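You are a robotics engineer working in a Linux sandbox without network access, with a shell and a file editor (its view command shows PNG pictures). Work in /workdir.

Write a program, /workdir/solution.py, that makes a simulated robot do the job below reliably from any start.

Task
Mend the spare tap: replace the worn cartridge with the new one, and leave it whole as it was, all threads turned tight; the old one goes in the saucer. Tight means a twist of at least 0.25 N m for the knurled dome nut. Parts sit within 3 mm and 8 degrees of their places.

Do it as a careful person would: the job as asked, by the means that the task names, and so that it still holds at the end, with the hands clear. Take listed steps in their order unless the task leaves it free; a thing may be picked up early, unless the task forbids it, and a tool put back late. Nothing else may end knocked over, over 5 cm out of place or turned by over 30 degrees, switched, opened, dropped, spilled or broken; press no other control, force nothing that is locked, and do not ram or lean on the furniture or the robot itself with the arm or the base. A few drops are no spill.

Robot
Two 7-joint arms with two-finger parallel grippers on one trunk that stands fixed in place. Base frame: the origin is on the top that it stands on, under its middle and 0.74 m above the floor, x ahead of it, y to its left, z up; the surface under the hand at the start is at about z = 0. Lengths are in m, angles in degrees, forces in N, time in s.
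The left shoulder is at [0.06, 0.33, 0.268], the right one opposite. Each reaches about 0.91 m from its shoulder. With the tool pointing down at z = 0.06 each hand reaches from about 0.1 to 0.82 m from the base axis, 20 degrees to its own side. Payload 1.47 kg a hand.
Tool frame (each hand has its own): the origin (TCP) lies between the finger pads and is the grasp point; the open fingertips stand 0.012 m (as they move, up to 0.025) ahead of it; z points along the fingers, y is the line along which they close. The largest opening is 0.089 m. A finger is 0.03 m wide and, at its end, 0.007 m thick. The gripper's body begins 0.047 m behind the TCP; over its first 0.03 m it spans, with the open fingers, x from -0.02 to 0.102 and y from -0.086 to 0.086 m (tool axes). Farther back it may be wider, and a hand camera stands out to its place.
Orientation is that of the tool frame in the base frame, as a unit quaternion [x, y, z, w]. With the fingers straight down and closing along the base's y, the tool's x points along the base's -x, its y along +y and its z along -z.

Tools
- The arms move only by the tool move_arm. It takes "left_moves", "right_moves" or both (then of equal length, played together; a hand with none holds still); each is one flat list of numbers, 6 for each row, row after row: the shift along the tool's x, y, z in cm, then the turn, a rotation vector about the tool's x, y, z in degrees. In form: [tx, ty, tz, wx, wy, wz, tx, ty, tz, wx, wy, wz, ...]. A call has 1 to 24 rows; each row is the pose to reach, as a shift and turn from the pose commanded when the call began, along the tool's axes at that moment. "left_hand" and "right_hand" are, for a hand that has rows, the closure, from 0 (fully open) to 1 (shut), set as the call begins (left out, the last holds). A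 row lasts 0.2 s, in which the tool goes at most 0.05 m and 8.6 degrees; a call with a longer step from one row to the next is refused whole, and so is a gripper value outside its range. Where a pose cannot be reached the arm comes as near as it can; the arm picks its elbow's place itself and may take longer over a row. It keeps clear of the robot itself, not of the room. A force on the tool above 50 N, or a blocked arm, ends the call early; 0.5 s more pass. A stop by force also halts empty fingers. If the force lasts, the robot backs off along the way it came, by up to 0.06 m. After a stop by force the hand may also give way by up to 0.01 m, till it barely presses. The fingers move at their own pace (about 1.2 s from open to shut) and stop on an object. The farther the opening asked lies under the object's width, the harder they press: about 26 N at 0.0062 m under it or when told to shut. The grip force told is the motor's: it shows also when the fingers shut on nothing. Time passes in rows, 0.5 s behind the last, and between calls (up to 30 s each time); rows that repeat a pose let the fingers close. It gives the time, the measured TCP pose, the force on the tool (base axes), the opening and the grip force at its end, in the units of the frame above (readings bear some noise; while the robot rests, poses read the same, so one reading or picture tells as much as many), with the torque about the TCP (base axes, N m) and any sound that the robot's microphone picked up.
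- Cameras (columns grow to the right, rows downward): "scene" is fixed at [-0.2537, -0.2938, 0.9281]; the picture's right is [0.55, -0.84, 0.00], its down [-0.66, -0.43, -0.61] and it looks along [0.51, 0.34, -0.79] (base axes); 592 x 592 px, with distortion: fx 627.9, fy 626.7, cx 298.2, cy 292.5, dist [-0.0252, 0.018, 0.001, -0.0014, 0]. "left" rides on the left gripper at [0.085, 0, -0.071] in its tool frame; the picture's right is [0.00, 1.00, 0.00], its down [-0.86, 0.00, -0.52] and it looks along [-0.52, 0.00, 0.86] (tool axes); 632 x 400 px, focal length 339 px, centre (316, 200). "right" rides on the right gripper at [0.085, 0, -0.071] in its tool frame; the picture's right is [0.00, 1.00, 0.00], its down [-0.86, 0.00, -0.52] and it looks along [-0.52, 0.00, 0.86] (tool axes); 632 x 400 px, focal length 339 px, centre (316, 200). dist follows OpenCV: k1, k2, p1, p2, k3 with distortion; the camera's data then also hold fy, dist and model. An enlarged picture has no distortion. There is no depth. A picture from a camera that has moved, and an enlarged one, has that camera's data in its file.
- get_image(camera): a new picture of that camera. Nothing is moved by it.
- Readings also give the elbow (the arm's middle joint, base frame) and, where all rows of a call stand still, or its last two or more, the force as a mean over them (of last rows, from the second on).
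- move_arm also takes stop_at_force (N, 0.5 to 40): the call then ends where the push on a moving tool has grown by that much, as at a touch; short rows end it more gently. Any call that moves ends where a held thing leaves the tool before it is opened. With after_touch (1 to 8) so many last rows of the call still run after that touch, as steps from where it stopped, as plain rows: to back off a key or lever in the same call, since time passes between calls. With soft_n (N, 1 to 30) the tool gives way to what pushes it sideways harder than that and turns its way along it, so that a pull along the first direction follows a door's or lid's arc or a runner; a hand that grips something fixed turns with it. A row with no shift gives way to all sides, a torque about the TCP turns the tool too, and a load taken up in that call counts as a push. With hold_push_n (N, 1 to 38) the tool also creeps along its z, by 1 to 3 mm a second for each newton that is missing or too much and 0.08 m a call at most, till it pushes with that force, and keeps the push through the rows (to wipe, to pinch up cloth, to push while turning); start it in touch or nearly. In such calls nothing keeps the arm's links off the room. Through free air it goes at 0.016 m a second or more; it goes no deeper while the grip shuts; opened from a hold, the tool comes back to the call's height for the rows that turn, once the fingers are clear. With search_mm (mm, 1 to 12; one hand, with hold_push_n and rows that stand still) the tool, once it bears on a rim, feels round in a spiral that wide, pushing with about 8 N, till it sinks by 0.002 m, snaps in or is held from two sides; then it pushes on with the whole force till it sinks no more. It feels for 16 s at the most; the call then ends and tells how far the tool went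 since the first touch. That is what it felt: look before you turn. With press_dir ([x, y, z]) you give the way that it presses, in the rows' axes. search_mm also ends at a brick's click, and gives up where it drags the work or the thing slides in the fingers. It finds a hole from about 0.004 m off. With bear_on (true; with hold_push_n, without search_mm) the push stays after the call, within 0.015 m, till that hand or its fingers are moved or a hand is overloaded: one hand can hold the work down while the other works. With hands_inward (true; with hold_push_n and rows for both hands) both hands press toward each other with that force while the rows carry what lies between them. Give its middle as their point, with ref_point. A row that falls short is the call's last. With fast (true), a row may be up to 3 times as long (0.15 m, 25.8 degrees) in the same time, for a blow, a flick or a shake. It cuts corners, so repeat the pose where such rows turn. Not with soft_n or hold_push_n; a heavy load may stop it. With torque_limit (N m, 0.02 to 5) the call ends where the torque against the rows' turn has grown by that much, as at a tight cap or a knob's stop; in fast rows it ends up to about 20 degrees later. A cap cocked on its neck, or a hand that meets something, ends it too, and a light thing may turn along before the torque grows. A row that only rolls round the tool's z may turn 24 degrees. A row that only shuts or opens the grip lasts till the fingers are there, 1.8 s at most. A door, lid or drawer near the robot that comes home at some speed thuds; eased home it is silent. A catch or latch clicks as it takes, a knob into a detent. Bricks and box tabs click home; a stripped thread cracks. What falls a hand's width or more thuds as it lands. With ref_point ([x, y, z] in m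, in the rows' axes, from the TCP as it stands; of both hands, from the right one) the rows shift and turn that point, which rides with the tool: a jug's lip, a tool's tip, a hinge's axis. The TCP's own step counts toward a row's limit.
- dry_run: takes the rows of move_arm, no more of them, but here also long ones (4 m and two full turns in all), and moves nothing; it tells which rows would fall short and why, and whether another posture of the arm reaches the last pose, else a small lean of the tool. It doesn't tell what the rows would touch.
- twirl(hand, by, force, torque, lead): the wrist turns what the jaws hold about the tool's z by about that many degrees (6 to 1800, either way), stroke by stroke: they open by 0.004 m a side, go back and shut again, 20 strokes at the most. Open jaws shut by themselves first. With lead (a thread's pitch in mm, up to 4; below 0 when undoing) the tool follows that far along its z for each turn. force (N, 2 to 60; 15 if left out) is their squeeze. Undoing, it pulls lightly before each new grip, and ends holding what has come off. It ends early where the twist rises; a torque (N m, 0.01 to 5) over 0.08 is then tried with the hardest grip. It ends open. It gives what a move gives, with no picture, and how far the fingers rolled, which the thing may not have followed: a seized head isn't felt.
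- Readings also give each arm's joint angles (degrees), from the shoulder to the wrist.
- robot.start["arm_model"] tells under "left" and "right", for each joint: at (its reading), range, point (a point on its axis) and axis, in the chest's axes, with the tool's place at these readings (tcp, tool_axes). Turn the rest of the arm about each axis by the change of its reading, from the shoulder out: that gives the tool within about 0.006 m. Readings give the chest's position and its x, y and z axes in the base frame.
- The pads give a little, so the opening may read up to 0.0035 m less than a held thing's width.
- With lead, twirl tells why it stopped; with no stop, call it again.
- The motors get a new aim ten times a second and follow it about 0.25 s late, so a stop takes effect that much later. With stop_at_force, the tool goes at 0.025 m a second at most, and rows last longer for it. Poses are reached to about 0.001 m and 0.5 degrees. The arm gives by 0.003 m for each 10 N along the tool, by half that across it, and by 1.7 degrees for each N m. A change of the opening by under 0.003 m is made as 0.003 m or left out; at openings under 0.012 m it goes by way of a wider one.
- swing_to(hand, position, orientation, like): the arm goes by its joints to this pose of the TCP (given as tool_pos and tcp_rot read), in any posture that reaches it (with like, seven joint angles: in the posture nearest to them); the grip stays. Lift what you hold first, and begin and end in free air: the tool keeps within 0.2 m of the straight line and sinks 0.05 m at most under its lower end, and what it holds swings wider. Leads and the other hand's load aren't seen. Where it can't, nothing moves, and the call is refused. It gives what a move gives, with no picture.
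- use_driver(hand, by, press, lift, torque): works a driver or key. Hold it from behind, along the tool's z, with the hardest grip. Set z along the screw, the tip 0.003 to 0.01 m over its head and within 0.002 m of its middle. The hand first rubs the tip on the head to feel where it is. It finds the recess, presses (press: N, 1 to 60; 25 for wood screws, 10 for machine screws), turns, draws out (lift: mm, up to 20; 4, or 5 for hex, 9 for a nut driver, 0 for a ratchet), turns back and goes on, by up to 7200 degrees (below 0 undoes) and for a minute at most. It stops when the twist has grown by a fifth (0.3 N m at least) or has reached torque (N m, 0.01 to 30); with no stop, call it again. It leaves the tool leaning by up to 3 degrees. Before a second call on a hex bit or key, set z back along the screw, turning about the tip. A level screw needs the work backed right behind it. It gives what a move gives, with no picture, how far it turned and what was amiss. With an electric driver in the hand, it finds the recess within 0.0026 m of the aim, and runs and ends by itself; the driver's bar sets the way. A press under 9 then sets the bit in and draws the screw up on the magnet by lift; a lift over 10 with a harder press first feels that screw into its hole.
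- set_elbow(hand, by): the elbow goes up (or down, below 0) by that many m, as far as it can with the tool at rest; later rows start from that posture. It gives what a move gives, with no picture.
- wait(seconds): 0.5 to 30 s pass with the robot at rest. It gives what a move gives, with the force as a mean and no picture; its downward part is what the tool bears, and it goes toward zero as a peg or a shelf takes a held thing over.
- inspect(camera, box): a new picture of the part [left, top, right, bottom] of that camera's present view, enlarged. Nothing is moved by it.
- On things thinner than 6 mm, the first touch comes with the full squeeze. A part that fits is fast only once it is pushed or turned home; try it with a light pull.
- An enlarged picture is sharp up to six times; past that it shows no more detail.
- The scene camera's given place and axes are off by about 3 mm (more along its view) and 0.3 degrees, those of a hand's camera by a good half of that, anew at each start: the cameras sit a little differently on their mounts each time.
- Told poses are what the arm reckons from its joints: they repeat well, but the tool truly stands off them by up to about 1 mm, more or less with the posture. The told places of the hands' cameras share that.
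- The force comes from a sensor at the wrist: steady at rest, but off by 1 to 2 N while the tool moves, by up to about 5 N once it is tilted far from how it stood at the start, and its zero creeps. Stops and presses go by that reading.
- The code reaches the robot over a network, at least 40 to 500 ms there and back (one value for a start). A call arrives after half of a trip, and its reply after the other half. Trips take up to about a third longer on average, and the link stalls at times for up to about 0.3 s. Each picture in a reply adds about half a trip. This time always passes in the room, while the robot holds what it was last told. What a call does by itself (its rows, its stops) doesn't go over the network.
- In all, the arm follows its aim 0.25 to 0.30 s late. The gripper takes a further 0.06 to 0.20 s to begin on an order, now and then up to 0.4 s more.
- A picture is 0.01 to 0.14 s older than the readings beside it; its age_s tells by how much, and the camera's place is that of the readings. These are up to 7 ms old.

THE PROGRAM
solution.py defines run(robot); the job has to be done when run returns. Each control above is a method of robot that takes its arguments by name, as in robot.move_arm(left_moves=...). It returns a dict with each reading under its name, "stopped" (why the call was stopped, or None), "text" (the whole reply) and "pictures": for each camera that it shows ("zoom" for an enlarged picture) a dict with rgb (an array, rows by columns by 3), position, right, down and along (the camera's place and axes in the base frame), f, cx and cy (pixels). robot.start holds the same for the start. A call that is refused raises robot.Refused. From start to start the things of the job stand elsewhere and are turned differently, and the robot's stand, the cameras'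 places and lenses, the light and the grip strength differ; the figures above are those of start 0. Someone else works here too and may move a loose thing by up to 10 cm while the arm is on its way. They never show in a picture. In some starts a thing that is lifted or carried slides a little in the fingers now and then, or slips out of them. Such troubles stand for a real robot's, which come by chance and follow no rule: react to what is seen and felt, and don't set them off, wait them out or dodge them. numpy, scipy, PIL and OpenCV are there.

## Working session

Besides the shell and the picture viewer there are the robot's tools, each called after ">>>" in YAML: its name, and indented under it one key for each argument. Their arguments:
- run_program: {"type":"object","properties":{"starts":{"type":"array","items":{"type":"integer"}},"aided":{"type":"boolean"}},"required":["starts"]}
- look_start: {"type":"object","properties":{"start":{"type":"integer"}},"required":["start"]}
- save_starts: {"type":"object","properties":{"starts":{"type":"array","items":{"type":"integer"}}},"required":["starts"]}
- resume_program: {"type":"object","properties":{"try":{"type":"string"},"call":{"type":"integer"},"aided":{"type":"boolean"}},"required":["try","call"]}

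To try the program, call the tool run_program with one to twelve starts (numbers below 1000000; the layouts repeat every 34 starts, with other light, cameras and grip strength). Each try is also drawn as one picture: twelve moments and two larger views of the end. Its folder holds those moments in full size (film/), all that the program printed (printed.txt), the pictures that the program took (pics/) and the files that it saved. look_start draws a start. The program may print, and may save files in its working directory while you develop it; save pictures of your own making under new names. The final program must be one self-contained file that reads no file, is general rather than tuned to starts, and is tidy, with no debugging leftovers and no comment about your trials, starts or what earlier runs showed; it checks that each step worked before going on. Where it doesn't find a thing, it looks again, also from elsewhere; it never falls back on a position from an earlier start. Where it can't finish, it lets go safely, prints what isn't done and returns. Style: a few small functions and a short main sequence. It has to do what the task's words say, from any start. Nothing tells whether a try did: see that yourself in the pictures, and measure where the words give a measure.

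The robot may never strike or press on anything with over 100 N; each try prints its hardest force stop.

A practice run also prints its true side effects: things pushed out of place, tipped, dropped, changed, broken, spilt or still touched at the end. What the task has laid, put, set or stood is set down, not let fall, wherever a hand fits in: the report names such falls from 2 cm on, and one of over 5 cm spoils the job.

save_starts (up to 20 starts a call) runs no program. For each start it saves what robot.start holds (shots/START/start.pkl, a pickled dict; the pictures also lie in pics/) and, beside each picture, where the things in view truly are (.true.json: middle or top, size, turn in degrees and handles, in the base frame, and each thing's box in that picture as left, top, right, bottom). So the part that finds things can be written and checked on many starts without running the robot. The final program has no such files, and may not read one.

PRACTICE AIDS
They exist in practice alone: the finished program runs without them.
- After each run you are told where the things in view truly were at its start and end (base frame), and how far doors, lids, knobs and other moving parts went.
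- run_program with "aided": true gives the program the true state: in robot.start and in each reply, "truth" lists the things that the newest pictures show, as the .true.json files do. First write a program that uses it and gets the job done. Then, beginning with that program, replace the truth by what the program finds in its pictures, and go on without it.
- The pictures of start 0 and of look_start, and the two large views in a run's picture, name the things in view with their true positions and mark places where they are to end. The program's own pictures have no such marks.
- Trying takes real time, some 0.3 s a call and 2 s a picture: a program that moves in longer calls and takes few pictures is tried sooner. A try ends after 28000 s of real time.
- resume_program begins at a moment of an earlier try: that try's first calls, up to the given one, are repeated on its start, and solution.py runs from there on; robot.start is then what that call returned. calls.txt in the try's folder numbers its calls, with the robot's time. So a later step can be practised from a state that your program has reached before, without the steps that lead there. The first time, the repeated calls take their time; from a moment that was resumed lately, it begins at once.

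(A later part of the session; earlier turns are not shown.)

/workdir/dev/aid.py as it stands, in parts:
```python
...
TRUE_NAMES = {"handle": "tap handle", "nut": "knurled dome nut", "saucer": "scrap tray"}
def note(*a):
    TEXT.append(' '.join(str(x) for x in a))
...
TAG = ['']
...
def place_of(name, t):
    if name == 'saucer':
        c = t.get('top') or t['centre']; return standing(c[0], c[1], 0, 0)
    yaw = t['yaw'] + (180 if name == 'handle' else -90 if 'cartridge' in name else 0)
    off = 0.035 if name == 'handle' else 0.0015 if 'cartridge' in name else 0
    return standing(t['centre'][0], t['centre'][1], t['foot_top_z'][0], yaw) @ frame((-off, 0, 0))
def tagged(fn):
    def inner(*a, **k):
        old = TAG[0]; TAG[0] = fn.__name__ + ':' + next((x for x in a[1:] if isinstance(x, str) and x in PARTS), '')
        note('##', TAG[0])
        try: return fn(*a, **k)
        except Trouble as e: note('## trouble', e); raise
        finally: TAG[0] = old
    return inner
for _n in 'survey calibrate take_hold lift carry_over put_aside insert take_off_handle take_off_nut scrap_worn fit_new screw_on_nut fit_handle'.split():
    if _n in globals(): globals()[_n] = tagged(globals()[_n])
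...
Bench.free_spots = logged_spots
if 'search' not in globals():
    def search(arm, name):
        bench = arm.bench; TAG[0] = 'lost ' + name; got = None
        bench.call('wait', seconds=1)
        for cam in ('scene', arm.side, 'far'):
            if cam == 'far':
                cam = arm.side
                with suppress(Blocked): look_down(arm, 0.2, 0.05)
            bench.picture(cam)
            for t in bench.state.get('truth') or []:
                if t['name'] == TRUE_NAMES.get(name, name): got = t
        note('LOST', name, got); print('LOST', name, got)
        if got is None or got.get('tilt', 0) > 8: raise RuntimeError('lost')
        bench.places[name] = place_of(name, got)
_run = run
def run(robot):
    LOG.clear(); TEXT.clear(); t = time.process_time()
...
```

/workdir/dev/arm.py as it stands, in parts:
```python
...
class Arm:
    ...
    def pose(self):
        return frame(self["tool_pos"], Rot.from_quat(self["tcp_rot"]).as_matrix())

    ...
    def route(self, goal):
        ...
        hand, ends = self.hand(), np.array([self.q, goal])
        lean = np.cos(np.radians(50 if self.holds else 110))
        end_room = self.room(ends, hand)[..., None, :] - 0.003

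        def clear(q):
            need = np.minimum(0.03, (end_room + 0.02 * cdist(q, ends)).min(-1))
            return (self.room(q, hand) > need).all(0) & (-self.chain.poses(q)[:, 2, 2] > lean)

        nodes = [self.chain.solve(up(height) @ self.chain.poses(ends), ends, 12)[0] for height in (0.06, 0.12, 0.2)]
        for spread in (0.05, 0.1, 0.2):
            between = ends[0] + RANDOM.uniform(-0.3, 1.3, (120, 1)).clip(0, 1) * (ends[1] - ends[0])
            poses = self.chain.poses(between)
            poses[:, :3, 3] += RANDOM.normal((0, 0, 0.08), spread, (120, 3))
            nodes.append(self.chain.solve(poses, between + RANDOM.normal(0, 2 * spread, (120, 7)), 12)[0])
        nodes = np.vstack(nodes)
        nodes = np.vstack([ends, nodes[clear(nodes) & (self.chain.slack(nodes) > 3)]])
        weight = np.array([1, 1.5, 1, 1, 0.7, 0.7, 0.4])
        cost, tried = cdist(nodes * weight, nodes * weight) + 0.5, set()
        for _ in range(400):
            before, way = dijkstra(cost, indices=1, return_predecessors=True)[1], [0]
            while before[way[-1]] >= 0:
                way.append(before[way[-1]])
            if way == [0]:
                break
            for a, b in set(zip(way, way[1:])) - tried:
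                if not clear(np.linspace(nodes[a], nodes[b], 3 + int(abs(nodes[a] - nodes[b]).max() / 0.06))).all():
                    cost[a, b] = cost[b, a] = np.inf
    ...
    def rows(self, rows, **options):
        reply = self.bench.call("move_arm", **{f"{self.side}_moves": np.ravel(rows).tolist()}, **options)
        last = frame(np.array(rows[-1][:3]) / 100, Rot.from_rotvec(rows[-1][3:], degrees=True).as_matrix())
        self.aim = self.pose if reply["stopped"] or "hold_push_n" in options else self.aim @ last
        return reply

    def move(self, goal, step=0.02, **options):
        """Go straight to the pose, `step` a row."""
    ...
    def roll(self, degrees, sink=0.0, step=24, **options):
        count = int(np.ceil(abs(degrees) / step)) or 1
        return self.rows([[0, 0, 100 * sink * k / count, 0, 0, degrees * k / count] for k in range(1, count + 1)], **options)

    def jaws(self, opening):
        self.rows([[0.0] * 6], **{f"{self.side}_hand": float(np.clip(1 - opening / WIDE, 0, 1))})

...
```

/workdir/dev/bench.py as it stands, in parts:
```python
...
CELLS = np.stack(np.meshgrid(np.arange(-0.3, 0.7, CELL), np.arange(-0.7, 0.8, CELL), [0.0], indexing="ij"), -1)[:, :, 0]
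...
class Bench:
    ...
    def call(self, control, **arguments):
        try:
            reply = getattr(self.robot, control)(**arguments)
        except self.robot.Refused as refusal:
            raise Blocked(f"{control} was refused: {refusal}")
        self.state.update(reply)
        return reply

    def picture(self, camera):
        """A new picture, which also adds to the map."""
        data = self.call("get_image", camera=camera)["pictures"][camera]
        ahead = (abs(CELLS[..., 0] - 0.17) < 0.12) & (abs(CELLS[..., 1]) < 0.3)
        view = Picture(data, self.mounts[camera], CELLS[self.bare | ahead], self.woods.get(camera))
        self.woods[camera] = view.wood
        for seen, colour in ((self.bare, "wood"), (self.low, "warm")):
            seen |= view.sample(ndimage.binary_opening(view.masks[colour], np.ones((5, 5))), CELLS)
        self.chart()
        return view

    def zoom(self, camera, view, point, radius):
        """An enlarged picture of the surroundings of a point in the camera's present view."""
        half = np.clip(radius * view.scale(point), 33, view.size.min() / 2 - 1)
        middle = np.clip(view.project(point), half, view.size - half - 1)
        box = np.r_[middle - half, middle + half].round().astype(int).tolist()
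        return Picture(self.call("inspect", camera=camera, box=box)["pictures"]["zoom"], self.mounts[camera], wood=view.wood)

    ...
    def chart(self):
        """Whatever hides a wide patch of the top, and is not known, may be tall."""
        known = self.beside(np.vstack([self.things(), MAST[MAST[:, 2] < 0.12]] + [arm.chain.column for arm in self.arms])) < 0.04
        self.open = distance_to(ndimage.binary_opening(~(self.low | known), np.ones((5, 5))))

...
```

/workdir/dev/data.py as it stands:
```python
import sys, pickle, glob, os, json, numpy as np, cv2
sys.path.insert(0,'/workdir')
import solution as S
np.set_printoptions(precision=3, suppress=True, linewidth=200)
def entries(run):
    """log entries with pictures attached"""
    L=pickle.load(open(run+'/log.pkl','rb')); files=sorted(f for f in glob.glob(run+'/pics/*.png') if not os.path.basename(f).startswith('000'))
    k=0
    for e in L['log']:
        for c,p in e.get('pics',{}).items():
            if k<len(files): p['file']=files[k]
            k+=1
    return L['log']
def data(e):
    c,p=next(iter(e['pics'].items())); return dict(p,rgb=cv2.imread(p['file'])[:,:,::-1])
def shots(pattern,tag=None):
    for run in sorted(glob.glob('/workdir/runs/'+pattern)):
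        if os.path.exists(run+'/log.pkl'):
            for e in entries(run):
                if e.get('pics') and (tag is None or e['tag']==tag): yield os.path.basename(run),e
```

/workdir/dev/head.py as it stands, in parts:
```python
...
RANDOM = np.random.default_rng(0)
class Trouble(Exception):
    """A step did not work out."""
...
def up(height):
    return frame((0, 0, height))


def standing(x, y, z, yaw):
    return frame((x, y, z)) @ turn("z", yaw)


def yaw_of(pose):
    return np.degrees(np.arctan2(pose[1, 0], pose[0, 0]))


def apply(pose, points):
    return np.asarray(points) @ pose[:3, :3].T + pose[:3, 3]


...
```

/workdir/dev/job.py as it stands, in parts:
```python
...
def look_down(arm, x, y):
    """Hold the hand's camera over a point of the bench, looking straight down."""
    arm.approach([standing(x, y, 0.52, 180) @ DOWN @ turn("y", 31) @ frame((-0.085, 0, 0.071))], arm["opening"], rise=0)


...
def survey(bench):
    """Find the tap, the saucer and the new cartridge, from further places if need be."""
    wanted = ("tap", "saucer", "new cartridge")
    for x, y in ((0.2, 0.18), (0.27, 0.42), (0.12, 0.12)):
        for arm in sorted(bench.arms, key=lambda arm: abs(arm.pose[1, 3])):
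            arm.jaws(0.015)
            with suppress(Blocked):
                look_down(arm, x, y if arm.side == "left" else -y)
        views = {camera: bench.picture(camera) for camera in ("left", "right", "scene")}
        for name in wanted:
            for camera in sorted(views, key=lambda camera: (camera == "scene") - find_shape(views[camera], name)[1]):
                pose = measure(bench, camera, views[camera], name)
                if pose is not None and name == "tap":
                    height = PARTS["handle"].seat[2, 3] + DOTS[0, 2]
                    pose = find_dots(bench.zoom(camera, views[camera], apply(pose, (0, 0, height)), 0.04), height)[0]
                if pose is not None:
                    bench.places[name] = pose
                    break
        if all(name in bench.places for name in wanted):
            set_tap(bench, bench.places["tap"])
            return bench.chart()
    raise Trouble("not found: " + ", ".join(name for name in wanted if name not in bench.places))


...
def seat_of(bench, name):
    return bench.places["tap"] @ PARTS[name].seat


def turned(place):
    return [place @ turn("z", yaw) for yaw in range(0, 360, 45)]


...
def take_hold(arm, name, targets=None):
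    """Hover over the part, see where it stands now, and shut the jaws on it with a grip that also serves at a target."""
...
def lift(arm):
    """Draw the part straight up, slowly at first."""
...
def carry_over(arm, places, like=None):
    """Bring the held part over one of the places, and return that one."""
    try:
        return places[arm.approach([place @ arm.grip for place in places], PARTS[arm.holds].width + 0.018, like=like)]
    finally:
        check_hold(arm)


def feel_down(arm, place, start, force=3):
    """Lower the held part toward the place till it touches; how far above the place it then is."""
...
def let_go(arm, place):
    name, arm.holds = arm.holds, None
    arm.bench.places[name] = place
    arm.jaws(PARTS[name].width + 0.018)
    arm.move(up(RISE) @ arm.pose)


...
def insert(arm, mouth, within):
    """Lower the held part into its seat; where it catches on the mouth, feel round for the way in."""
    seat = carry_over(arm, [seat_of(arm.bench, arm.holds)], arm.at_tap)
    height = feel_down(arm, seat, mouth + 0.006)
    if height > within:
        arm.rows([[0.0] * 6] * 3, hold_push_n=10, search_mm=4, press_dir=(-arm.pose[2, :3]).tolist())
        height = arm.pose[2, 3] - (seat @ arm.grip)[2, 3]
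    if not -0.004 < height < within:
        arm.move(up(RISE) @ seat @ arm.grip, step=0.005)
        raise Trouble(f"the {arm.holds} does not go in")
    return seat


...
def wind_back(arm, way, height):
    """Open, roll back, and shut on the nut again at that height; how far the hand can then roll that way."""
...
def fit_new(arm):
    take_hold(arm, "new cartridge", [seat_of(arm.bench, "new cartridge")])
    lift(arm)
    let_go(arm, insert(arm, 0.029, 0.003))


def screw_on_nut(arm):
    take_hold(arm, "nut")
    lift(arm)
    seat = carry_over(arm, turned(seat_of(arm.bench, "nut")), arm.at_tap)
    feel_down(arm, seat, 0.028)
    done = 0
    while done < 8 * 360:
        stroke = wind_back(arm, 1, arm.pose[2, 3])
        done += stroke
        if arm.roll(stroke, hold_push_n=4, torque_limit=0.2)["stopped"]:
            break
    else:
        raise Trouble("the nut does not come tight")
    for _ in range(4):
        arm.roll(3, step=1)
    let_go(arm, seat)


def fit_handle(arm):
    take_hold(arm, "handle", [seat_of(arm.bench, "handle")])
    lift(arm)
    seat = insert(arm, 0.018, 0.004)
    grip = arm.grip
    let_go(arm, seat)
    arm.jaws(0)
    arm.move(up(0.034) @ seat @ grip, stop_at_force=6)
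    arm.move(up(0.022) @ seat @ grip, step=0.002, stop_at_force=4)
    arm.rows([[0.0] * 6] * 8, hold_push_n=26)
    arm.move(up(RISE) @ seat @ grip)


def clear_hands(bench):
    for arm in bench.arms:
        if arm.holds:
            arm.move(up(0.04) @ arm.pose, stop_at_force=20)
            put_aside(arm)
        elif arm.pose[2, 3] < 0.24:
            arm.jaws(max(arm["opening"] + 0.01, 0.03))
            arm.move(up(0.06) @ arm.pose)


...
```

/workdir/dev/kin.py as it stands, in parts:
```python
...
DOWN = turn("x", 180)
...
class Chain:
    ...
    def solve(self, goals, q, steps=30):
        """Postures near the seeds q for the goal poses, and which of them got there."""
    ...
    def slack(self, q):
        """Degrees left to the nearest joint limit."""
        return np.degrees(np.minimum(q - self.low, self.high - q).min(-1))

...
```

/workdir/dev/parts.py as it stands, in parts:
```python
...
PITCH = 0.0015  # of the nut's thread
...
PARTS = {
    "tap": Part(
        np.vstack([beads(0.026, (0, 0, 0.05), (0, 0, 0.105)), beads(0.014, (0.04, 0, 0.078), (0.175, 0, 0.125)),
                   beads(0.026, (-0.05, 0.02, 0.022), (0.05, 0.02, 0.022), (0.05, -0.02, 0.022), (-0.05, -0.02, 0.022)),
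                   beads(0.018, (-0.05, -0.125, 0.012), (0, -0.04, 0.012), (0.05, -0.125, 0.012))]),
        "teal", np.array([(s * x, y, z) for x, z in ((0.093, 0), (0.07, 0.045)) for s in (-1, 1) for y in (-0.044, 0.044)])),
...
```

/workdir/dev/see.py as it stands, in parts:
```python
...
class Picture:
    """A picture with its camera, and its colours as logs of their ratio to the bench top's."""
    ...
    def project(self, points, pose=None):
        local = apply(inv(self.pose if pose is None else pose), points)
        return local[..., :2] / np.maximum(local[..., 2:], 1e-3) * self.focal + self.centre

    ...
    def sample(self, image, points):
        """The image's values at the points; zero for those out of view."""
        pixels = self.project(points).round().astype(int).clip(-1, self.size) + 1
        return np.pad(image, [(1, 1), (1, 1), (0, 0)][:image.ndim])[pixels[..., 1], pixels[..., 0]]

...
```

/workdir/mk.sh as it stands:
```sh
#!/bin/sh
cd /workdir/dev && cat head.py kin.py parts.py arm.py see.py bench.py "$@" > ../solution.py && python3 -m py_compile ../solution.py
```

```bash
cd /workdir/dev && python3 - <<'E'
s=open('arm.py').read()
a=s.index("        nodes = [self.chain.solve(up(height)"); b=s.index("        for _ in range(400):")
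s=s[:a]+'''        above = [self.chain.solve(up(height) @ self.chain.poses(ends), ends, 15)[0] for height in (0.05, 0.1, 0.16, 0.24, 0.32)]
        between = ends[0] + RANDOM.uniform(-0.3, 1.3, (120, 1)).clip(0, 1) * (ends[1] - ends[0])
        poses = self.chain.poses(between)
        poses[:, :3, 3] += RANDOM.normal((0, 0, 0.12), 0.12, (120, 3))
        nodes = np.vstack([ends, *above, self.chain.solve(poses, between + RANDOM.normal(0, 0.2, (120, 7)), 12)[0]])
        toll = np.where(np.arange(len(nodes)) < 12, 0.3, 2.0)
        toll[2:][~clear(nodes[2:]) | (self.chain.slack(nodes[2:]) < 3)] = np.inf
        weighted = nodes * (1, 1.5, 1, 1, 0.7, 0.7, 0.4)
        cost, tried = cdist(weighted, weighted) + toll, set()
'''+s[b:]
open('arm.py','w').write(s)

s=open('bench.py').read()
a=s.index("    def picture(self"); b=s.index("    def zoom(self")
s=s[:a]+'''    def picture(self, camera):
        data = self.call("get_image", camera=camera)["pictures"][camera]
        ahead = (abs(CELLS[..., 0] - 0.17) < 0.12) & (abs(CELLS[..., 1]) < 0.3)
        view = Picture(data, self.mounts[camera], CELLS[self.bare | ahead], self.woods.get(camera))
        self.woods[camera] = view.wood
        return view

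    def map_from(self, view):
        for seen, colour in ((self.bare, "wood"), (self.low, "warm")):
            seen |= view.sample(ndimage.binary_opening(view.masks[colour], np.ones((5, 5))), CELLS)
        self.chart()

'''+s[b:]
open('bench.py','w').write(s)

s=open('job.py').read()
s=s.replace('''        for name in wanted:
            for camera in sorted(views''','''        for view in views.values():
            bench.map_from(view)
        for name in wanted:
            for camera in sorted(views''')
s=s.replace("let_go(arm, insert(arm, 0.029, 0.003))","let_go(arm, insert(arm, 0.029, 0.009))\n    note('   top', press_on(arm, 0.162, 8))")
a=s.index("def screw_on_nut(arm"); b=s.index("def clear_hands(")
s=s[:a]+'''def screw_on_nut(arm):
    take_hold(arm, "nut")
    lift(arm)
    seat = carry_over(arm, turned(seat_of(arm.bench, "nut")), arm.at_tap)
    feel_down(arm, seat, 0.035)
    done, height = 0, (seat @ arm.grip)[2, 3]
    while True:
        stroke = wind_back(arm, 1, height + PITCH * max(0, 3 - done / 360))
        if arm.roll(stroke, hold_push_n=4, torque_limit=0.2)["stopped"]:
            break
        done += stroke
        if done > 8 * 360:
            raise Trouble("the nut does not come tight")
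    for _ in range(8):
        if arm["torque"][2] < 0.36:
            arm.roll(2.5, step=1)
    let_go(arm, seat)


def press_on(arm, top, force):
    """Press with shut fingers on what stands on the tap; the height at which they met it, and the reply to the press."""
    goal = standing(*arm.bench.places["tap"][:2, 3], top + 0.025, yaw_of(arm.aim)) @ DOWN
    arm.jaws(0)
    arm.move(up(0.03) @ goal)
    arm.move(up(-0.004) @ goal, step=0.002, stop_at_force=4)
    met = arm.pose[2, 3] - goal[2, 3]
    reply = arm.rows([[0.0] * 6] * 8, hold_push_n=force)
    arm.move(up(0.06) @ goal)
    return met, "snap" in reply["text"]


def fit_handle(arm):
    take_hold(arm, "handle", [seat_of(arm.bench, "handle")])
    lift(arm)
    let_go(arm, insert(arm, 0.018, 0.011))
    note('   top', press_on(arm, 0.171, 26))


'''+s[b:]
s=s.replace("feel_down(arm, seat, mouth + 0.006)","feel_down(arm, seat, mouth + 0.012)")
open('job.py','w').write(s)

s=open('aid.py').read()
a=s.index("if 'search' not in"); b=s.index("_run = run")
s=s[:a]+'''if 'search' not in globals():
    def search(arm, name):
        bench = arm.bench; TAG[0] = 'lost ' + name; got = None
        bench.call('wait', seconds=1)
        def see(cam):
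            v = bench.picture(cam)
            for t in bench.state.get('truth') or []:
                if t['name'] == TRUE_NAMES.get(name, name):
                    bench.zoom(cam, v, np.array(t['centre']), 0.07); return t
        got = see('scene'); got = see(arm.side) or got
        with suppress(Blocked): look_down(arm, *(got['centre'][:2] if got else (0.2, 0.05)))
        got = see(arm.side) or got
        note('LOST', name, got); print('LOST', name, got and (got['centre'], got['tilt']))
        if got is None or got.get('tilt', 0) > 8: raise RuntimeError('lost')
        bench.places[name] = place_of(name, got)
'''+s[b:]
s=s.replace("        except Trouble as e: note('## trouble', e); raise\n        finally: TAG[0] = old\n","        except Trouble as e: note('## trouble', e); raise\n        finally: TAG[0] = old\n    inner.__name__ = fn.__name__\n")
open('aid.py','w').write(s)
E
cd /workdir && ./mk.sh job.py aid.py
```

```text
(no output)
```

>>> run_program:
  starts: [137,173,174,175,178,179,185,188,190,195,201,202]
  aided: true

```text
start 137: the program ran to its end; ended at 346 s after 203 calls; force stops 0; side effects: none; picture: runs/018_start137/film.png
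truly, at the start (base frame, m): new cartridge middle [0.048, 0.129, 0.033], turned 2.0 degrees; knurled dome nut middle [0.17, 0.08, 0.128], turned -90.0 degrees; tap handle middle [0.17, 0.115, 0.165], turned -90.0 degrees; scrap tray top [0.166, -0.138, 0.004], turned 97.0 degrees; leaflet middle [0.437, 0.176, 0.133], turned -81.0 degrees
truly, at the end (base frame, m): new cartridge middle [0.169, 0.08, 0.13], turned -90.0 degrees; knurled dome nut middle [-0.014, -0.253, 0.015], turned -14.0 degrees; tap handle middle [0.296, 0.465, 0.021], turned 45.0 degrees; worn cartridge middle [0.164, -0.14, 0.037], turned -90.0 degrees; scrap tray top [0.166, -0.138, 0.004], turned 97.0 degrees; saucer middle [0.166, -0.138, 0.012], turned 97.0 degrees
fit_new: Blocked('the left arm cannot get there')
screw_on_nut: Lost('nut')
LOST nut ([-0.014, -0.253, 0.015], 180)
solution.py", line 1100, in search
    if got is None or got.get('tilt', 0) > 8: raise RuntimeError('lost')
                                              ^^^^^^^^^^^^^^^^^^^^^^^^^^
RuntimeError: lost

calls 203 sim 342.3 cpu 10

start 173: the program ran to its end; ended at 436 s after 241 calls; force stops 0; side effects: none; picture: runs/018_start173/film.png
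truly, at the start (base frame, m): new cartridge middle [0.036, -0.101, 0.033], turned -124.0 degrees; knurled dome nut middle [0.17, 0.13, 0.128], turned -90.0 degrees; tap handle middle [0.17, 0.165, 0.165], turned -90.0 degrees; scrap tray top [0.19, -0.021, 0.004], turned -46.0 degrees; leaflet middle [0.455, 0.174, 0.133], turned -90.0 degrees
truly, at the end (base frame, m): knurled dome nut middle [0.17, 0.13, 0.128], turned -115.0 degrees; tap handle middle [0.17, 0.165, 0.165], turned -91.0 degrees; worn cartridge middle [0.19, -0.02, 0.037], turned -90.0 degrees; scrap tray top [0.19, -0.021, 0.004], turned -46.0 degrees; saucer middle [0.19, -0.021, 0.012], turned -46.0 degrees; leaflet middle [0.455, 0.174, 0.133], turned -90.0 degrees
calls 241 sim 435.3 cpu 11

start 174: the program ran to its end; ended at 374 s after 236 calls; force stops 0; side effects: none; picture: runs/018_start174/film.png
truly, at the start (base frame, m): new cartridge middle [0.091, -0.04, 0.033], turned 103.0 degrees; knurled dome nut middle [0.17, 0.08, 0.128], turned -90.0 degrees; tap handle middle [0.17, 0.115, 0.165], turned -90.0 degrees; scrap tray top [0.19, -0.21, 0.004], turned -90.0 degrees; leaflet middle [0.466, 0.194, 0.133], turned -90.0 degrees; saucer middle [0.19, -0.21, 0.012], turned -90.0 degrees; tape measure middle [0.52, -0.39, 0.033], turned -70.0 degrees
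truly, at the end (base frame, m): knurled dome nut middle [0.17, 0.08, 0.128], turned 35.0 degrees; tap handle middle [0.17, 0.115, 0.165], turned -90.0 degrees; worn cartridge middle [0.189, -0.207, 0.037], turned -135.0 degrees; scrap tray top [0.19, -0.21, 0.004], turned -90.0 degrees; leaflet middle [0.466, 0.194, 0.133], turned -90.0 degrees; saucer middle [0.19, -0.21, 0.012], turned -90.0 degrees
calls 236 sim 373.5 cpu 11

start 175: the program ran to its end; ended at 358 s after 242 calls; force stops 0; side effects: none; picture: runs/018_start175/film.png
truly, at the start (base frame, m): new cartridge middle [0.014, -0.1, 0.033], turned 91.0 degrees; knurled dome nut middle [0.17, 0.08, 0.128], turned -90.0 degrees; tap handle middle [0.17, 0.115, 0.165], turned -90.0 degrees; scrap tray top [0.19, -0.21, 0.004], turned -90.0 degrees; leaflet middle [0.456, -0.005, 0.133], turned -100.0 degrees; saucer middle [0.19, -0.21, 0.012], turned -90.0 degrees
truly, at the end (base frame, m): knurled dome nut middle [0.17, 0.08, 0.128], turned -14.0 degrees; tap handle middle [0.17, 0.115, 0.165], turned -90.0 degrees; worn cartridge middle [0.189, -0.208, 0.037], turned -135.0 degrees; scrap tray top [0.19, -0.21, 0.004], turned -90.0 degrees; leaflet middle [0.456, -0.005, 0.133], turned -100.0 degrees; saucer middle [0.19, -0.21, 0.012], turned -90.0 degrees
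calls 242 sim 357.7 cpu 10

start 178: the program ran to its end; ended at 415 s after 241 calls; force stops 0; side effects: none; picture: runs/018_start178/film.png
truly, at the start (base frame, m): new cartridge middle [0.039, 0.094, 0.033], turned -101.0 degrees; knurled dome nut middle [0.17, 0.13, 0.128], turned -90.0 degrees; tap handle middle [0.17, 0.165, 0.165], turned -90.0 degrees; scrap tray top [0.19, -0.16, 0.004], turned -90.0 degrees; leaflet middle [0.429, 0.096, 0.133], turned -100.0 degrees
truly, at the end (base frame, m): knurled dome nut middle [0.17, 0.13, 0.128], turned -34.0 degrees; tap handle middle [0.17, 0.165, 0.165], turned -90.0 degrees; worn cartridge middle [0.188, -0.156, 0.037], turned -135.0 degrees; scrap tray top [0.19, -0.16, 0.004], turned -90.0 degrees; leaflet middle [0.429, 0.096, 0.133], turned -100.0 degrees; saucer middle [0.19, -0.16, 0.012], turned -90.0 degrees
calls 241 sim 414.5 cpu 10

start 179: the program ran to its end; ended at 179 s after 121 calls; force stops 0; side effects: none; picture: runs/018_start179/film.png
truly, at the start (base frame, m): new cartridge middle [0.005, -0.125, 0.033], turned -60.0 degrees; knurled dome nut middle [0.17, -0.02, 0.128], turned -90.0 degrees; tap handle middle [0.17, 0.015, 0.165], turned -90.0 degrees; scrap tray top [0.178, -0.196, 0.004], turned 79.0 degrees; leaflet middle [0.464, -0.054, 0.133], turned -100.0 degrees; tape measure middle [0.52, -0.49, 0.033], turned -70.0 degrees
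truly, at the end (base frame, m): new cartridge middle [0.005, -0.125, 0.033], turned -60.0 degrees; knurled dome nut middle [0.35, 0.44, 0.015], turned 113.0 degrees; tap handle middle [0.3, 0.225, 0.021], turned -90.0 degrees; worn cartridge middle [0.169, -0.004, 0.143], turned -90.0 degrees; scrap tray top [0.178, -0.196, 0.004], turned 79.0 degrees; leaflet middle [0.464, -0.054, 0.133], turned -100.0 degrees
scrap_worn: Lost('worn cartridge')
LOST worn cartridge ([0.169, -0.004, 0.143], 69)
solution.py", line 1100, in search
    if got is None or got.get('tilt', 0) > 8: raise RuntimeError('lost')
                                              ^^^^^^^^^^^^^^^^^^^^^^^^^^
RuntimeError: lost

calls 121 sim 178.3 cpu 7

start 185: the program ran to its end; ended at 364 s after 228 calls; force stops 0; side effects: none; picture: runs/018_start185/film.png
truly, at the start (base frame, m): new cartridge middle [0.29, 0.127, 0.033], turned 101.0 degrees; knurled dome nut middle [0.13, 0.02, 0.128], turned 90.0 degrees; tap handle middle [0.13, -0.015, 0.165], turned 90.0 degrees; scrap tray top [0.241, 0.292, 0.004], turned -139.0 degrees; saucer middle [0.241, 0.292, 0.012], turned -139.0 degrees
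truly, at the end (base frame, m): knurled dome nut middle [0.13, 0.02, 0.128], turned 127.0 degrees; tap handle middle [0.13, -0.015, 0.165], turned 89.0 degrees; worn cartridge middle [0.242, 0.291, 0.037], turned 90.0 degrees; scrap tray top [0.241, 0.292, 0.004], turned -139.0 degrees; leaflet middle [-0.173, 0.002, 0.133], turned 93.0 degrees; saucer middle [0.241, 0.292, 0.012], turned -139.0 degrees
calls 228 sim 364.1 cpu 9

start 188: the program ran to its end; ended at 630 s after 436 calls; force stops 0; side effects: none; picture: runs/018_start188/film.png
truly, at the start (base frame, m): new cartridge middle [0.245, 0.303, 0.033], turned -146.0 degrees; knurled dome nut middle [0.08, 0.17, 0.128], turned 90.0 degrees; tap handle middle [0.08, 0.135, 0.165], turned 90.0 degrees; scrap tray top [0.06, 0.46, 0.004], turned 90.0 degrees
truly, at the end (base frame, m): tap handle middle [0.223, -0.021, 0.021], turned 97.0 degrees; worn cartridge middle [0.055, 0.458, 0.037], turned -135.0 degrees; scrap tray top [0.06, 0.46, 0.004], turned 90.0 degrees; leaflet middle [-0.215, 0.143, 0.133], turned 101.0 degrees
take_off_nut: Lost('nut')
LOST nut ([0.08, 0.17, 0.133], 0)
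fit_new: Lost('new cartridge')
LOST new cartridge ([0.245, 0.303, 0.033], 0)
fit_new: Blocked('the right arm cannot get there')
fit_handle: Blocked('the right arm cannot get there')
fit_handle: Blocked('the right arm cannot get there')
fit_handle: Blocked('the right arm cannot get there')
fit_handle: Lost('handle')
hold(arm)
    ~~~~~~~~~~^^^^^
  File "solution.py", line 1067, in check_hold
    _check(arm)
    ~~~~~~^^^^^
  File "solution.py", line 769, in check_hold
    raise Lost(name)
<run_path>.Lost: handle

calls 436 sim 629.8 cpu 20

start 190: the program ran to its end; ended at 387 s after 232 calls; force stops 0; side effects: none; picture: runs/018_start190/film.png
truly, at the start (base frame, m): new cartridge middle [0.236, 0.121, 0.033], turned -94.0 degrees; knurled dome nut middle [0.17, 0.18, 0.128], turned -90.0 degrees; tap handle middle [0.17, 0.215, 0.165], turned -90.0 degrees; scrap tray top [0.19, -0.11, 0.004], turned -90.0 degrees; leaflet middle [0.428, 0.278, 0.133], turned -94.0 degrees; saucer middle [0.19, -0.11, 0.012], turned -90.0 degrees
truly, at the end (base frame, m): new cartridge middle [0.169, 0.18, 0.129], turned -90.0 degrees; knurled dome nut middle [0.17, 0.18, 0.128], turned 37.0 degrees; tap handle middle [0.17, 0.215, 0.165], turned -90.0 degrees; worn cartridge middle [0.188, -0.107, 0.037], turned -135.0 degrees; scrap tray top [0.19, -0.11, 0.004], turned -90.0 degrees; leaflet middle [0.428, 0.278, 0.133], turned -94.0 degrees; saucer middle [0.19, -0.11, 0.012], turned -90.0 degrees
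calls 232 sim 386.7 cpu 9

start 195: the program ran to its end; ended at 451 s after 267 calls; force stops 0; side effects: none; picture: runs/018_start195/film.png
truly, at the start (base frame, m): new cartridge middle [0.089, -0.197, 0.033], turned 145.0 degrees; knurled dome nut middle [0.17, 0.08, 0.128], turned -90.0 degrees; tap handle middle [0.17, 0.115, 0.165], turned -90.0 degrees; scrap tray top [0.206, -0.072, 0.004], turned 178.0 degrees; leaflet middle [0.424, 0.12, 0.133], turned -98.0 degrees; saucer middle [0.206, -0.072, 0.012], turned 178.0 degrees
truly, at the end (base frame, m): knurled dome nut middle [0.17, 0.08, 0.128], turned 27.0 degrees; tap handle middle [0.17, 0.115, 0.165], turned -90.0 degrees; worn cartridge middle [0.207, -0.069, 0.037], turned -135.0 degrees; scrap tray top [0.206, -0.072, 0.004], turned 178.0 degrees; leaflet middle [0.424, 0.12, 0.133], turned -98.0 degrees; saucer middle [0.206, -0.072, 0.012], turned 178.0 degrees
fit_new: Lost('new cartridge')
LOST new cartridge ([0.089, -0.197, 0.033], 0)
calls 267 sim 450.9 cpu 11

start 201: the program ran to its end; ended at 155 s after 118 calls; force stops 2, the hardest at 51 N; side effects: none; picture: runs/018_start201/film.png
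truly, at the start (base frame, m): new cartridge middle [0.18, 0.292, 0.033], turned -117.0 degrees; knurled dome nut middle [0.08, 0.17, 0.128], turned 90.0 degrees; tap handle middle [0.08, 0.135, 0.165], turned 90.0 degrees; scrap tray top [0.06, 0.46, 0.004], turned 90.0 degrees
truly, at the end (base frame, m): new cartridge middle [0.18, 0.292, 0.033], turned -117.0 degrees; knurled dome nut middle [0.076, 0.17, 0.136], turned -130.0 degrees; tap handle middle [0.221, 0.005, 0.021], turned 90.0 degrees; worn cartridge middle [0.081, 0.17, 0.13], turned 87.0 degrees; scrap tray top [0.06, 0.46, 0.004], turned 90.0 degrees; saucer middle [0.06, 0.46, 0.012], turned 90.0 degrees; leaflet middle [-0.221, 0.203, 0.133], turned 98.0 degrees
take_off_nut: Trouble('the right arm was stopped on its way')
ck_hold(arm)
    ~~~~~~~~~~^^^^^
  File "solution.py", line 1067, in check_hold
    _check(arm)
    ~~~~~~^^^^^
  File "solution.py", line 769, in check_hold
    raise Lost(name)
<run_path>.Lost: nut

calls 118 sim 155.1 cpu 6

start 202: the program ran to its end; ended at 486 s after 286 calls; force stops 0; side effects: none; picture: runs/018_start202/film.png
truly, at the start (base frame, m): new cartridge middle [0.103, -0.228, 0.033], turned -48.0 degrees; knurled dome nut middle [0.17, 0.08, 0.128], turned -90.0 degrees; tap handle middle [0.17, 0.115, 0.165], turned -90.0 degrees; scrap tray top [0.202, -0.086, 0.004], turned 44.0 degrees; leaflet middle [0.456, 0.027, 0.133], turned -77.0 degrees
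truly, at the end (base frame, m): knurled dome nut middle [0.17, 0.08, 0.128], turned 33.0 degrees; tap handle middle [0.17, 0.115, 0.165], turned -90.0 degrees; worn cartridge middle [0.2, -0.083, 0.037], turned -135.0 degrees; scrap tray top [0.202, -0.086, 0.004], turned 44.0 degrees; saucer middle [0.202, -0.086, 0.012], turned 44.0 degrees; leaflet middle [0.456, 0.027, 0.133], turned -77.0 degrees
fit_new: Lost('new cartridge')
LOST new cartridge ([0.102, -0.23, 0.033], 0)
fit_new: Lost('new cartridge')
LOST new cartridge ([0.197, -0.246, 0.033], 0)
calls 286 sim 485.1 cpu 12
```

```bash
cd /workdir
for s in 137 179 188 201 195 202; do echo "== $s"; grep -n -B1 -A1 "left the tool\|above 50\|blocked\|force limit" runs/018_start$s/log.txt | grep -v "get_image\|dry_run\|^--" | sed 's/  */ /g; s/move_arm//' | cut -c1-230; done
```

```text
== 137
281- in hand nut true-believed (tool axes, mm) [-1.2 -0.3 0.3] yaw 144.0 tilt 0
282:193 336.4  l p [-0.0098 -0.1609 0.1083] yaw 0.2 F [ 0.2 -0.3 -0.3] Tz 0.01 o 0.0365 g 1.4 q [ 82 14 17 120 -6 46 102] STOP stopped in row 3 (left hand): the held thing left the tool; the commanded pose is now the 
== 179
151- in hand worn cartridge true-believed (tool axes, mm) [-0.4 -0.8 0.2] yaw -0.0 tilt 0
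152:111 170.8  l p [ 0.1708 -0.0208 0.255 ] yaw 0.1 F [ 0.2 0.2 -0.7] Tz 0.01 o 0.0 g 22.0 q [ 73 -21 -1 133 0 68 73] STOP stopped in row 3 (left hand): the held thing left the tool; the commanded pose is now the 
== 188
132- route right 2 legs; room [[0.012, 0.058], [-0.037, 0.038]] 0.1 s
133:99 145.9 swing_to r p [0.0776 0.1198 0.1041] yaw 73.3 F [-3. -4.8 0.4] Tz 0.34 o 0.0339 g 12.4 q [ 15 42 83 126 -55 65 56] STOP stopped (right hand): the held thing left the tool; the commanded pose is now the measured stopped
627- route right 2 legs; room [[0.062, 0.058], [0.051, 0.044]] 0.1 s
628:435 629.8 swing_to r p [0.2118 0.0202 0.1153] yaw -90.3 F [-0.3 0. 0.2] Tz 0.0 o 0.0077 g 1.4 q [ 66 -7 0 145 0 42 157] STOP stopped (right hand): the held thing left the tool; the commanded pose is now the measured heard: thu
== 201
== 195
== 202
```

```bash
cd /workdir && for s in 137 173 174 175 178 179 185 188 190 195 201 202; do echo "== $s: $(grep -h '   top' runs/018_start$s/log.txt | sed 's/np.float64//; s/\(0\.[0-9]\{4\}\)[0-9]*/\1/' | tr -d '\n') search: $(grep -c search_mm runs/018_start$s/log.txt) FAILED $(grep -c FAILED runs/018_start$s/log.txt) REF $(grep -c REFUSED runs/018_start$s/log.txt)"; grep -h "in hand" runs/018_start$s/log.txt | sed 's/.*in hand //; s/true-believed (tool axes, mm)//; s/  */ /g' | python3 -c "
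import sys,re
for l in sys.stdin:
    v=[float(x) for x in re.search(r'\[(.*)\]',l).group(1).split()]
    if max(map(abs,v))>2.2 or int(l.split()[-1])>1: print('    ',l.strip())
"; done
```

```text
== 137:    top ((-0.0012), False) search: 0 FAILED 0 REF 4
     new cartridge [ 0.3 -0.5 5.4] yaw -0.0 tilt 1
     nut [-4.7 91.9 85. ] yaw 120.9 tilt 180
== 173:    top ((-0.0010), False)   top ((0.0005), True) search: 1 FAILED 0 REF 0
     nut [ 4.7 -0.2 -0. ] yaw 93.0 tilt 0
     nut [5.1 0.9 0.1] yaw 93.0 tilt 0
     nut [ 4.8 -0. 0.1] yaw 93.0 tilt 0
     nut [ 5.8 -0.7 -0.2] yaw 93.0 tilt 0
     handle [-2.5 -1.3 0.1] yaw 0.0 tilt 0
== 174:    top ((-0.0007), False)   top ((0.0007), True) search: 2 FAILED 0 REF 0
== 175:    top ((-0.0010), False)   top ((0.0005), True) search: 1 FAILED 0 REF 0
     nut [ 3.2 -0.8 -0. ] yaw 132.0 tilt 0
     nut [ 3. -0.5 -0.6] yaw 132.0 tilt 0
     nut [ 3. -0.6 -0. ] yaw 132.0 tilt 0
     nut [ 3.2 -0.7 -0.2] yaw 132.0 tilt 0
== 178:    top ((-0.0010), False)   top ((0.0005), True) search: 1 FAILED 0 REF 0
== 179:  search: 0 FAILED 0 REF 0
     handle [-0.9 -0.2 5.3] yaw -0.0 tilt 3
     nut [-0.5 0.2 4.8] yaw 157.9 tilt 2
     worn cartridge [ 0. -17. 68.4] yaw -0.1 tilt 69
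== 185:    top ((-0.0002), False)   top ((0.0011), True) search: 0 FAILED 0 REF 0
== 188:    top ((-0.0012), False) search: 1 FAILED 1 REF 8
     handle [-4.1 0. 0. ] yaw 0.5 tilt 0
     handle [-4.6 0.2 -0.2] yaw 0.6 tilt 0
     handle [-3.9 -0.1 -0.1] yaw 0.5 tilt 0
     handle [-4.3 -1.2 0. ] yaw 0.0 tilt 0
     nut [-2.9 -2.9 0. ] yaw -179.5 tilt 0
     nut [-1.8 -2.3 -0.3] yaw 76.4 tilt 0
     nut [-1.8 -2.3 -0.1] yaw 76.4 tilt 0
     nut [ 49. -12.9 -38.9] yaw 97.3 tilt 0
     nut [ 0. -0. 3.4] yaw -97.5 tilt 0
     nut [ 0.2 -0.2 2.9] yaw -97.5 tilt 0
     nut [0.1 0.5 6.9] yaw -90.0 tilt 1
     worn cartridge [-3.7 0.5 1.8] yaw 0.5 tilt 0
     worn cartridge [-3.4 0.6 1.4] yaw 0.5 tilt 0
     worn cartridge [-3. 0.3 1.8] yaw 0.5 tilt 0
     worn cartridge [-2.2 0.6 5.4] yaw -0.1 tilt 0
     new cartridge [-3. 0.6 0. ] yaw 54.3 tilt 0
     new cartridge [-3.5 -0.1 0. ] yaw 0.0 tilt 0
     new cartridge [-3.1 0.1 0.6] yaw 0.0 tilt 0
     new cartridge [-4.4 -0. -1.8] yaw -0.0 tilt 0
     new cartridge [-4.4 -0. -0.8] yaw -0.0 tilt 0
     new cartridge [-2.6 -0.8 -0.2] yaw 0.2 tilt 0
     handle [-2.3 0.7 0.4] yaw 0.9 tilt 0
     handle [-2.4 -0.2 6.4] yaw 0.8 tilt 4
     handle [-4.3 -0. -0. ] yaw 1.1 tilt 0
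     handle [-4.2 0.1 -0.1] yaw 1.1 tilt 0
     handle [-4.6 0.8 -0.1] yaw 1.1 tilt 0
     handle [ 6.1 -5.6 91.1] yaw 7.6 tilt 0
== 190:    top ((-0.0007), False)   top ((0.0008), True) search: 1 FAILED 0 REF 1
     new cartridge [ 3.9 0.3 -0. ] yaw 0.0 tilt 0
     new cartridge [4.8 0.3 0.2] yaw 0.0 tilt 0
     new cartridge [ 3.9 0.1 -0. ] yaw 0.0 tilt 0
     new cartridge [ 4.7 -0.3 1.1] yaw -0.3 tilt 0
== 195:    top ((-0.0005), False)   top ((0.0008), True) search: 1 FAILED 0 REF 1
     nut [ 3.4 0.4 -0. ] yaw 130.0 tilt 0
     nut [ 3.9 -0.8 0.4] yaw 130.0 tilt 0
     nut [ 3.1 -0.4 -0.2] yaw 130.0 tilt 0
     nut [ 3.7 -0.3 -0.8] yaw 129.9 tilt 0
== 201:  search: 0 FAILED 0 REF 6
     nut [-12.3 -0.1 0.2] yaw 88.1 tilt 3
     nut [-26.7 -33.3 31.7] yaw -162.2 tilt 14
== 202:    top ((-0.0007), False)   top ((0.0007), True) search: 1 FAILED 0 REF 1
     new cartridge [ 56.6 76.9 -26.5] yaw -0.0 tilt 0
     new cartridge [ 2.4 -0.1 0.1] yaw -0.2 tilt 0
```

```bash
cd /workdir && for s in 137 173 174 175 178 179 185 188 190 195 201 202; do echo "== $s $(grep -h '^   tap' runs/018_start$s/log.txt | tail -1 | sed "s/array//g; s/'[a-z]*': (\[0., 0., 0.\]),*//g; s/  */ /g")"; python3 - $s <<'E'
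import sys,re,numpy as np
L=open(f'/workdir/runs/018_start{sys.argv[1]}/log.txt').read().split('## calibrate')[1]
out=[]
for l in L.split('\n'):
    m=re.match(r'   measured (.*) (left|right) \(array\(\[(.*?)\]\), np.float64\((.*?)\)\) true \(array\(\[(.*?)\]\), np.float64\((.*?)\)',l)
    if m:
        a=np.array(m[3].split(','),float); b=np.array(m[5].split(','),float)[:2]; out.append(f"{m[1][:3]} {((a-b)*1000).round(1).tolist()}"+(f" {(float(m[4])-float(m[6])+180)%360-180:.0f}" if m[1][:3] in('new','han') else ''))
    elif 'measured' in l: out.append(l.strip()[:40])
print('   ',' | '.join(out))
E
done
```

```text
== 137  tap [0.1709 0.0793 0. ] 89.91 { 'left': ([ 0.523 , -0.1908, 0.3988]), }
    sau [1.8, -0.1] | new [0.8, -0.1] 0 | new [-0.1, -1.5] 0 | nut [1.0, -0.5]
== 173  tap [ 0.1699 0.1307 -0. ] 89.96 { 'left': ([-0.1804, -0.6274, -0.8626]), }
    sau [-2.1, 2.1] | new [-1.3, 0.7] 0 | nut [-0.2, 4.7] | han [-1.1, 1.9] -0
== 174  tap [0.1704 0.0805 0.0005] 89.95 { 'left': ([ 1.8947, -1.5202, 3.7356]), }
    sau [-2.2, 1.0] | new [0.2, 2.0] -3 | nut [-1.2, 0.9] | han [1.2, 0.9] 0
== 175  tap [0.1709 0.0808 0.0003] 90.01 { 'left': ([-0.3709, 0.2743, 2.9376]), }
    sau [1.7, 0.9] | new [0.9, 1.7] 1 | nut [2.9, -1.7] | han [0.3, 0.8] 0
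== 178  tap [0.1702 0.1309 0.0001] 90.04 { 'left': ([-0.2643, -0.0438, 0.6579]), }
    sau [1.2, 1.0] | new [-0.1, 0.9] 1 | new [-0.2, 0.8] 1 | nut [2.1, 1.4] | han [0.0, 1.0] 0
== 179  tap [ 0.1703 -0.0211 -0. ] 90.01 { 'left': ([ 0.9026, 0.6606, -0.488 ]), }
    
== 185  tap [0.1312 0.0205 0. ] -90.21 { 'right': ([-0.9337, -0.1581, -0.1144])}
    sau [2.3, -0.7] | new [1.2, 1.1] -1 | nut [0.5, 0.2] | han [0.7, 0.4] 0
== 188  tap [0.08 0.1659 0. ] -90.49 { 'right': ([-0. , -0.1301, 0.0963])}
    99 145.9 swing_to r  p [0.0776 0.1198 0. | sau [-1.5, -0.3] | new [-1.4, -3.1] -54 | new [0.9, -3.0] 0 | new [1.4, -1.5] 0 | nut [-1.7, -1.8] | han [-3.1, 0.1] 0 | han [-2.6, 0.0] -1 | han [-1.1, 0.4] -0 | han [-0.6, -4.3] -0 | 435 629.8 swing_to r  p [0.2118 0.0202 0
== 190  tap [0.1701 0.1794 0.0001] 90.05 { 'right': ([-0.6959, 0.3414, 1.0227])}
    sau [-1.6, -0.2] | new [-4.8, -1.4] -2 | nut [-1.9, 0.1] | han [1.0, -0.3] 0
== 195  tap [0.1711 0.0797 0.0004] 90.09 { 'left': ([-1.848 , -0.2596, 3.34 ]), }
    sau [-0.6, -0.1] | new [-0.3, -1.3] 1 | new [-0.4, -0.4] 1 | nut [3.4, 0.6] | han [1.3, -0.1] 0
== 201  tap [ 0.0785 0.17 -0.0002] -89.89 { 'right': ([ 0.172 , 1.0015, -1.372 ])}
    114 151.1 swing_to r  p [0.0912 0.1814 0 | 117 155.1 swing_to r  p [0.1176 0.1898 0
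== 202  tap [0.169 0.0805 0.0003] 90.03 { 'left': ([-0.2872, -0.2309, 2.5808]), }
    sau [-0.5, 0.5] | new [-1.5, -1.8] 35 | new [-2.9, -1.0] 0 | new [-1.4, 0.8] 0 | nut [-1.4, -0.5] | han [-0.8, -0.4] 0
```

```bash
cd /workdir && cat > dev/ov2.py <<'E'
import sys; sys.path.insert(0,'/workdir/dev')
from data import *
ims=[]
for run,tag,colour in [a.split(',') for a in sys.argv[1:]]:
    es=[e for r,e in shots(run,tag)]
    for a,b in zip(es,es[1:]):
        if a['control']=='get_image' and b['control']=='inspect':
            cam=a['kw']['camera']; v=S.Picture(data(a),a['mounts'][cam],S.CELLS[(abs(S.CELLS[...,0]-.17)<.12)&(abs(S.CELLS[...,1])<.3)])
            z=S.Picture(data(b),a['mounts'][cam],wood=v.wood); im=np.ascontiguousarray(data(b)['rgb'][:,:,::-1])
            im=np.clip(255*(im/255.)**.6,0,255).astype(np.uint8)
            cs,_=cv2.findContours(z.masks[colour].astype(np.uint8),cv2.RETR_LIST,cv2.CHAIN_APPROX_NONE); cv2.drawContours(im,cs,-1,(0,255,0),1)
            name=tag.split(':')[1]
            for t in b.get('truth') or []:
                if t['name']==S.TRUE_NAMES.get(name,name):
                    P=S.place_of(name,t); h=cv2.convexHull(z.project(S.apply(P,S.PARTS[name].shape)).astype(np.int32)); cv2.polylines(im,[h],True,(255,0,255),1)
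            ims.append(im); break
while len(ims)%2: ims.append(ims[0]*0)
cv2.imwrite('/workdir/pics/m.png',np.vstack([np.hstack(ims[i:i+2]) for i in range(0,len(ims),2)]))
E
python3 dev/ov2.py "018_start173,take_hold:nut,dark" "018_start175,take_hold:nut,dark" "018_start195,take_hold:nut,dark" "018_start190,take_hold:new cartridge,blue"
```

```text
numpy/_core/fromnumeric.py:3860: RuntimeWarning: Mean of empty slice.
  return _methods._mean(a, axis=axis, dtype=dtype,
numpy/_core/_methods.py:136: RuntimeWarning: invalid value encountered in divide
  ret = um.true_divide(
```

View /workdir/pics/m.png

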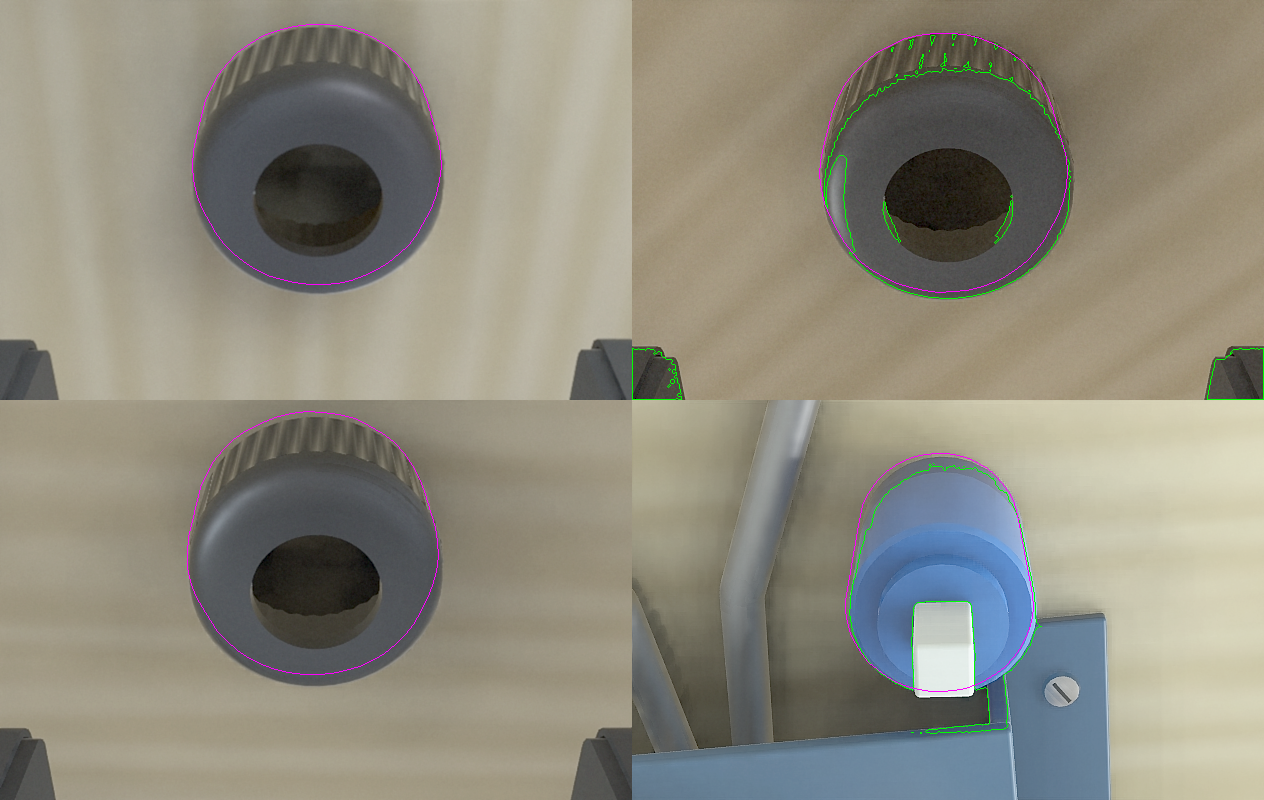

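```bash
cd /workdir && cat > dev/show.py <<'E'
import sys; sys.path.insert(0,'/workdir/dev')
from data import *
cols=int(sys.argv[1]); sc=float(sys.argv[2]); ims=[]
for a in sys.argv[3:]:
    run,tag,idx=a.split(',',2)
    es=[e for r,e in shots(run,tag)]
    for k in eval('['+idx+']'):
        im=data(es[k])['rgb'][:,:,::-1]
        if im.shape[:2]!=(400,632): im=cv2.copyMakeBorder(cv2.resize(im,(400,400)),0,0,0,232,0)
        ims.append(cv2.resize(np.clip(255*(im/255.)**.75,0,255).astype(np.uint8),None,fx=sc,fy=sc,interpolation=cv2.INTER_AREA))
while len(ims)%cols: ims.append(ims[0]*0)
cv2.imwrite('/workdir/pics/m.png',np.vstack([np.hstack(ims[i:i+cols]) for i in range(0,len(ims),cols)]))
E
python3 dev/show.py 3 0.7 "018_start137,lost nut,-3,-2,-1" "018_start179,lost worn cartridge,-4,-3,-1" "017_start172,lost new cartridge,-2,-1" "018_start173,take_hold:handle,-1" "018_start188,lost nut,-4,-3,-1"
```

```text
(no output)
```

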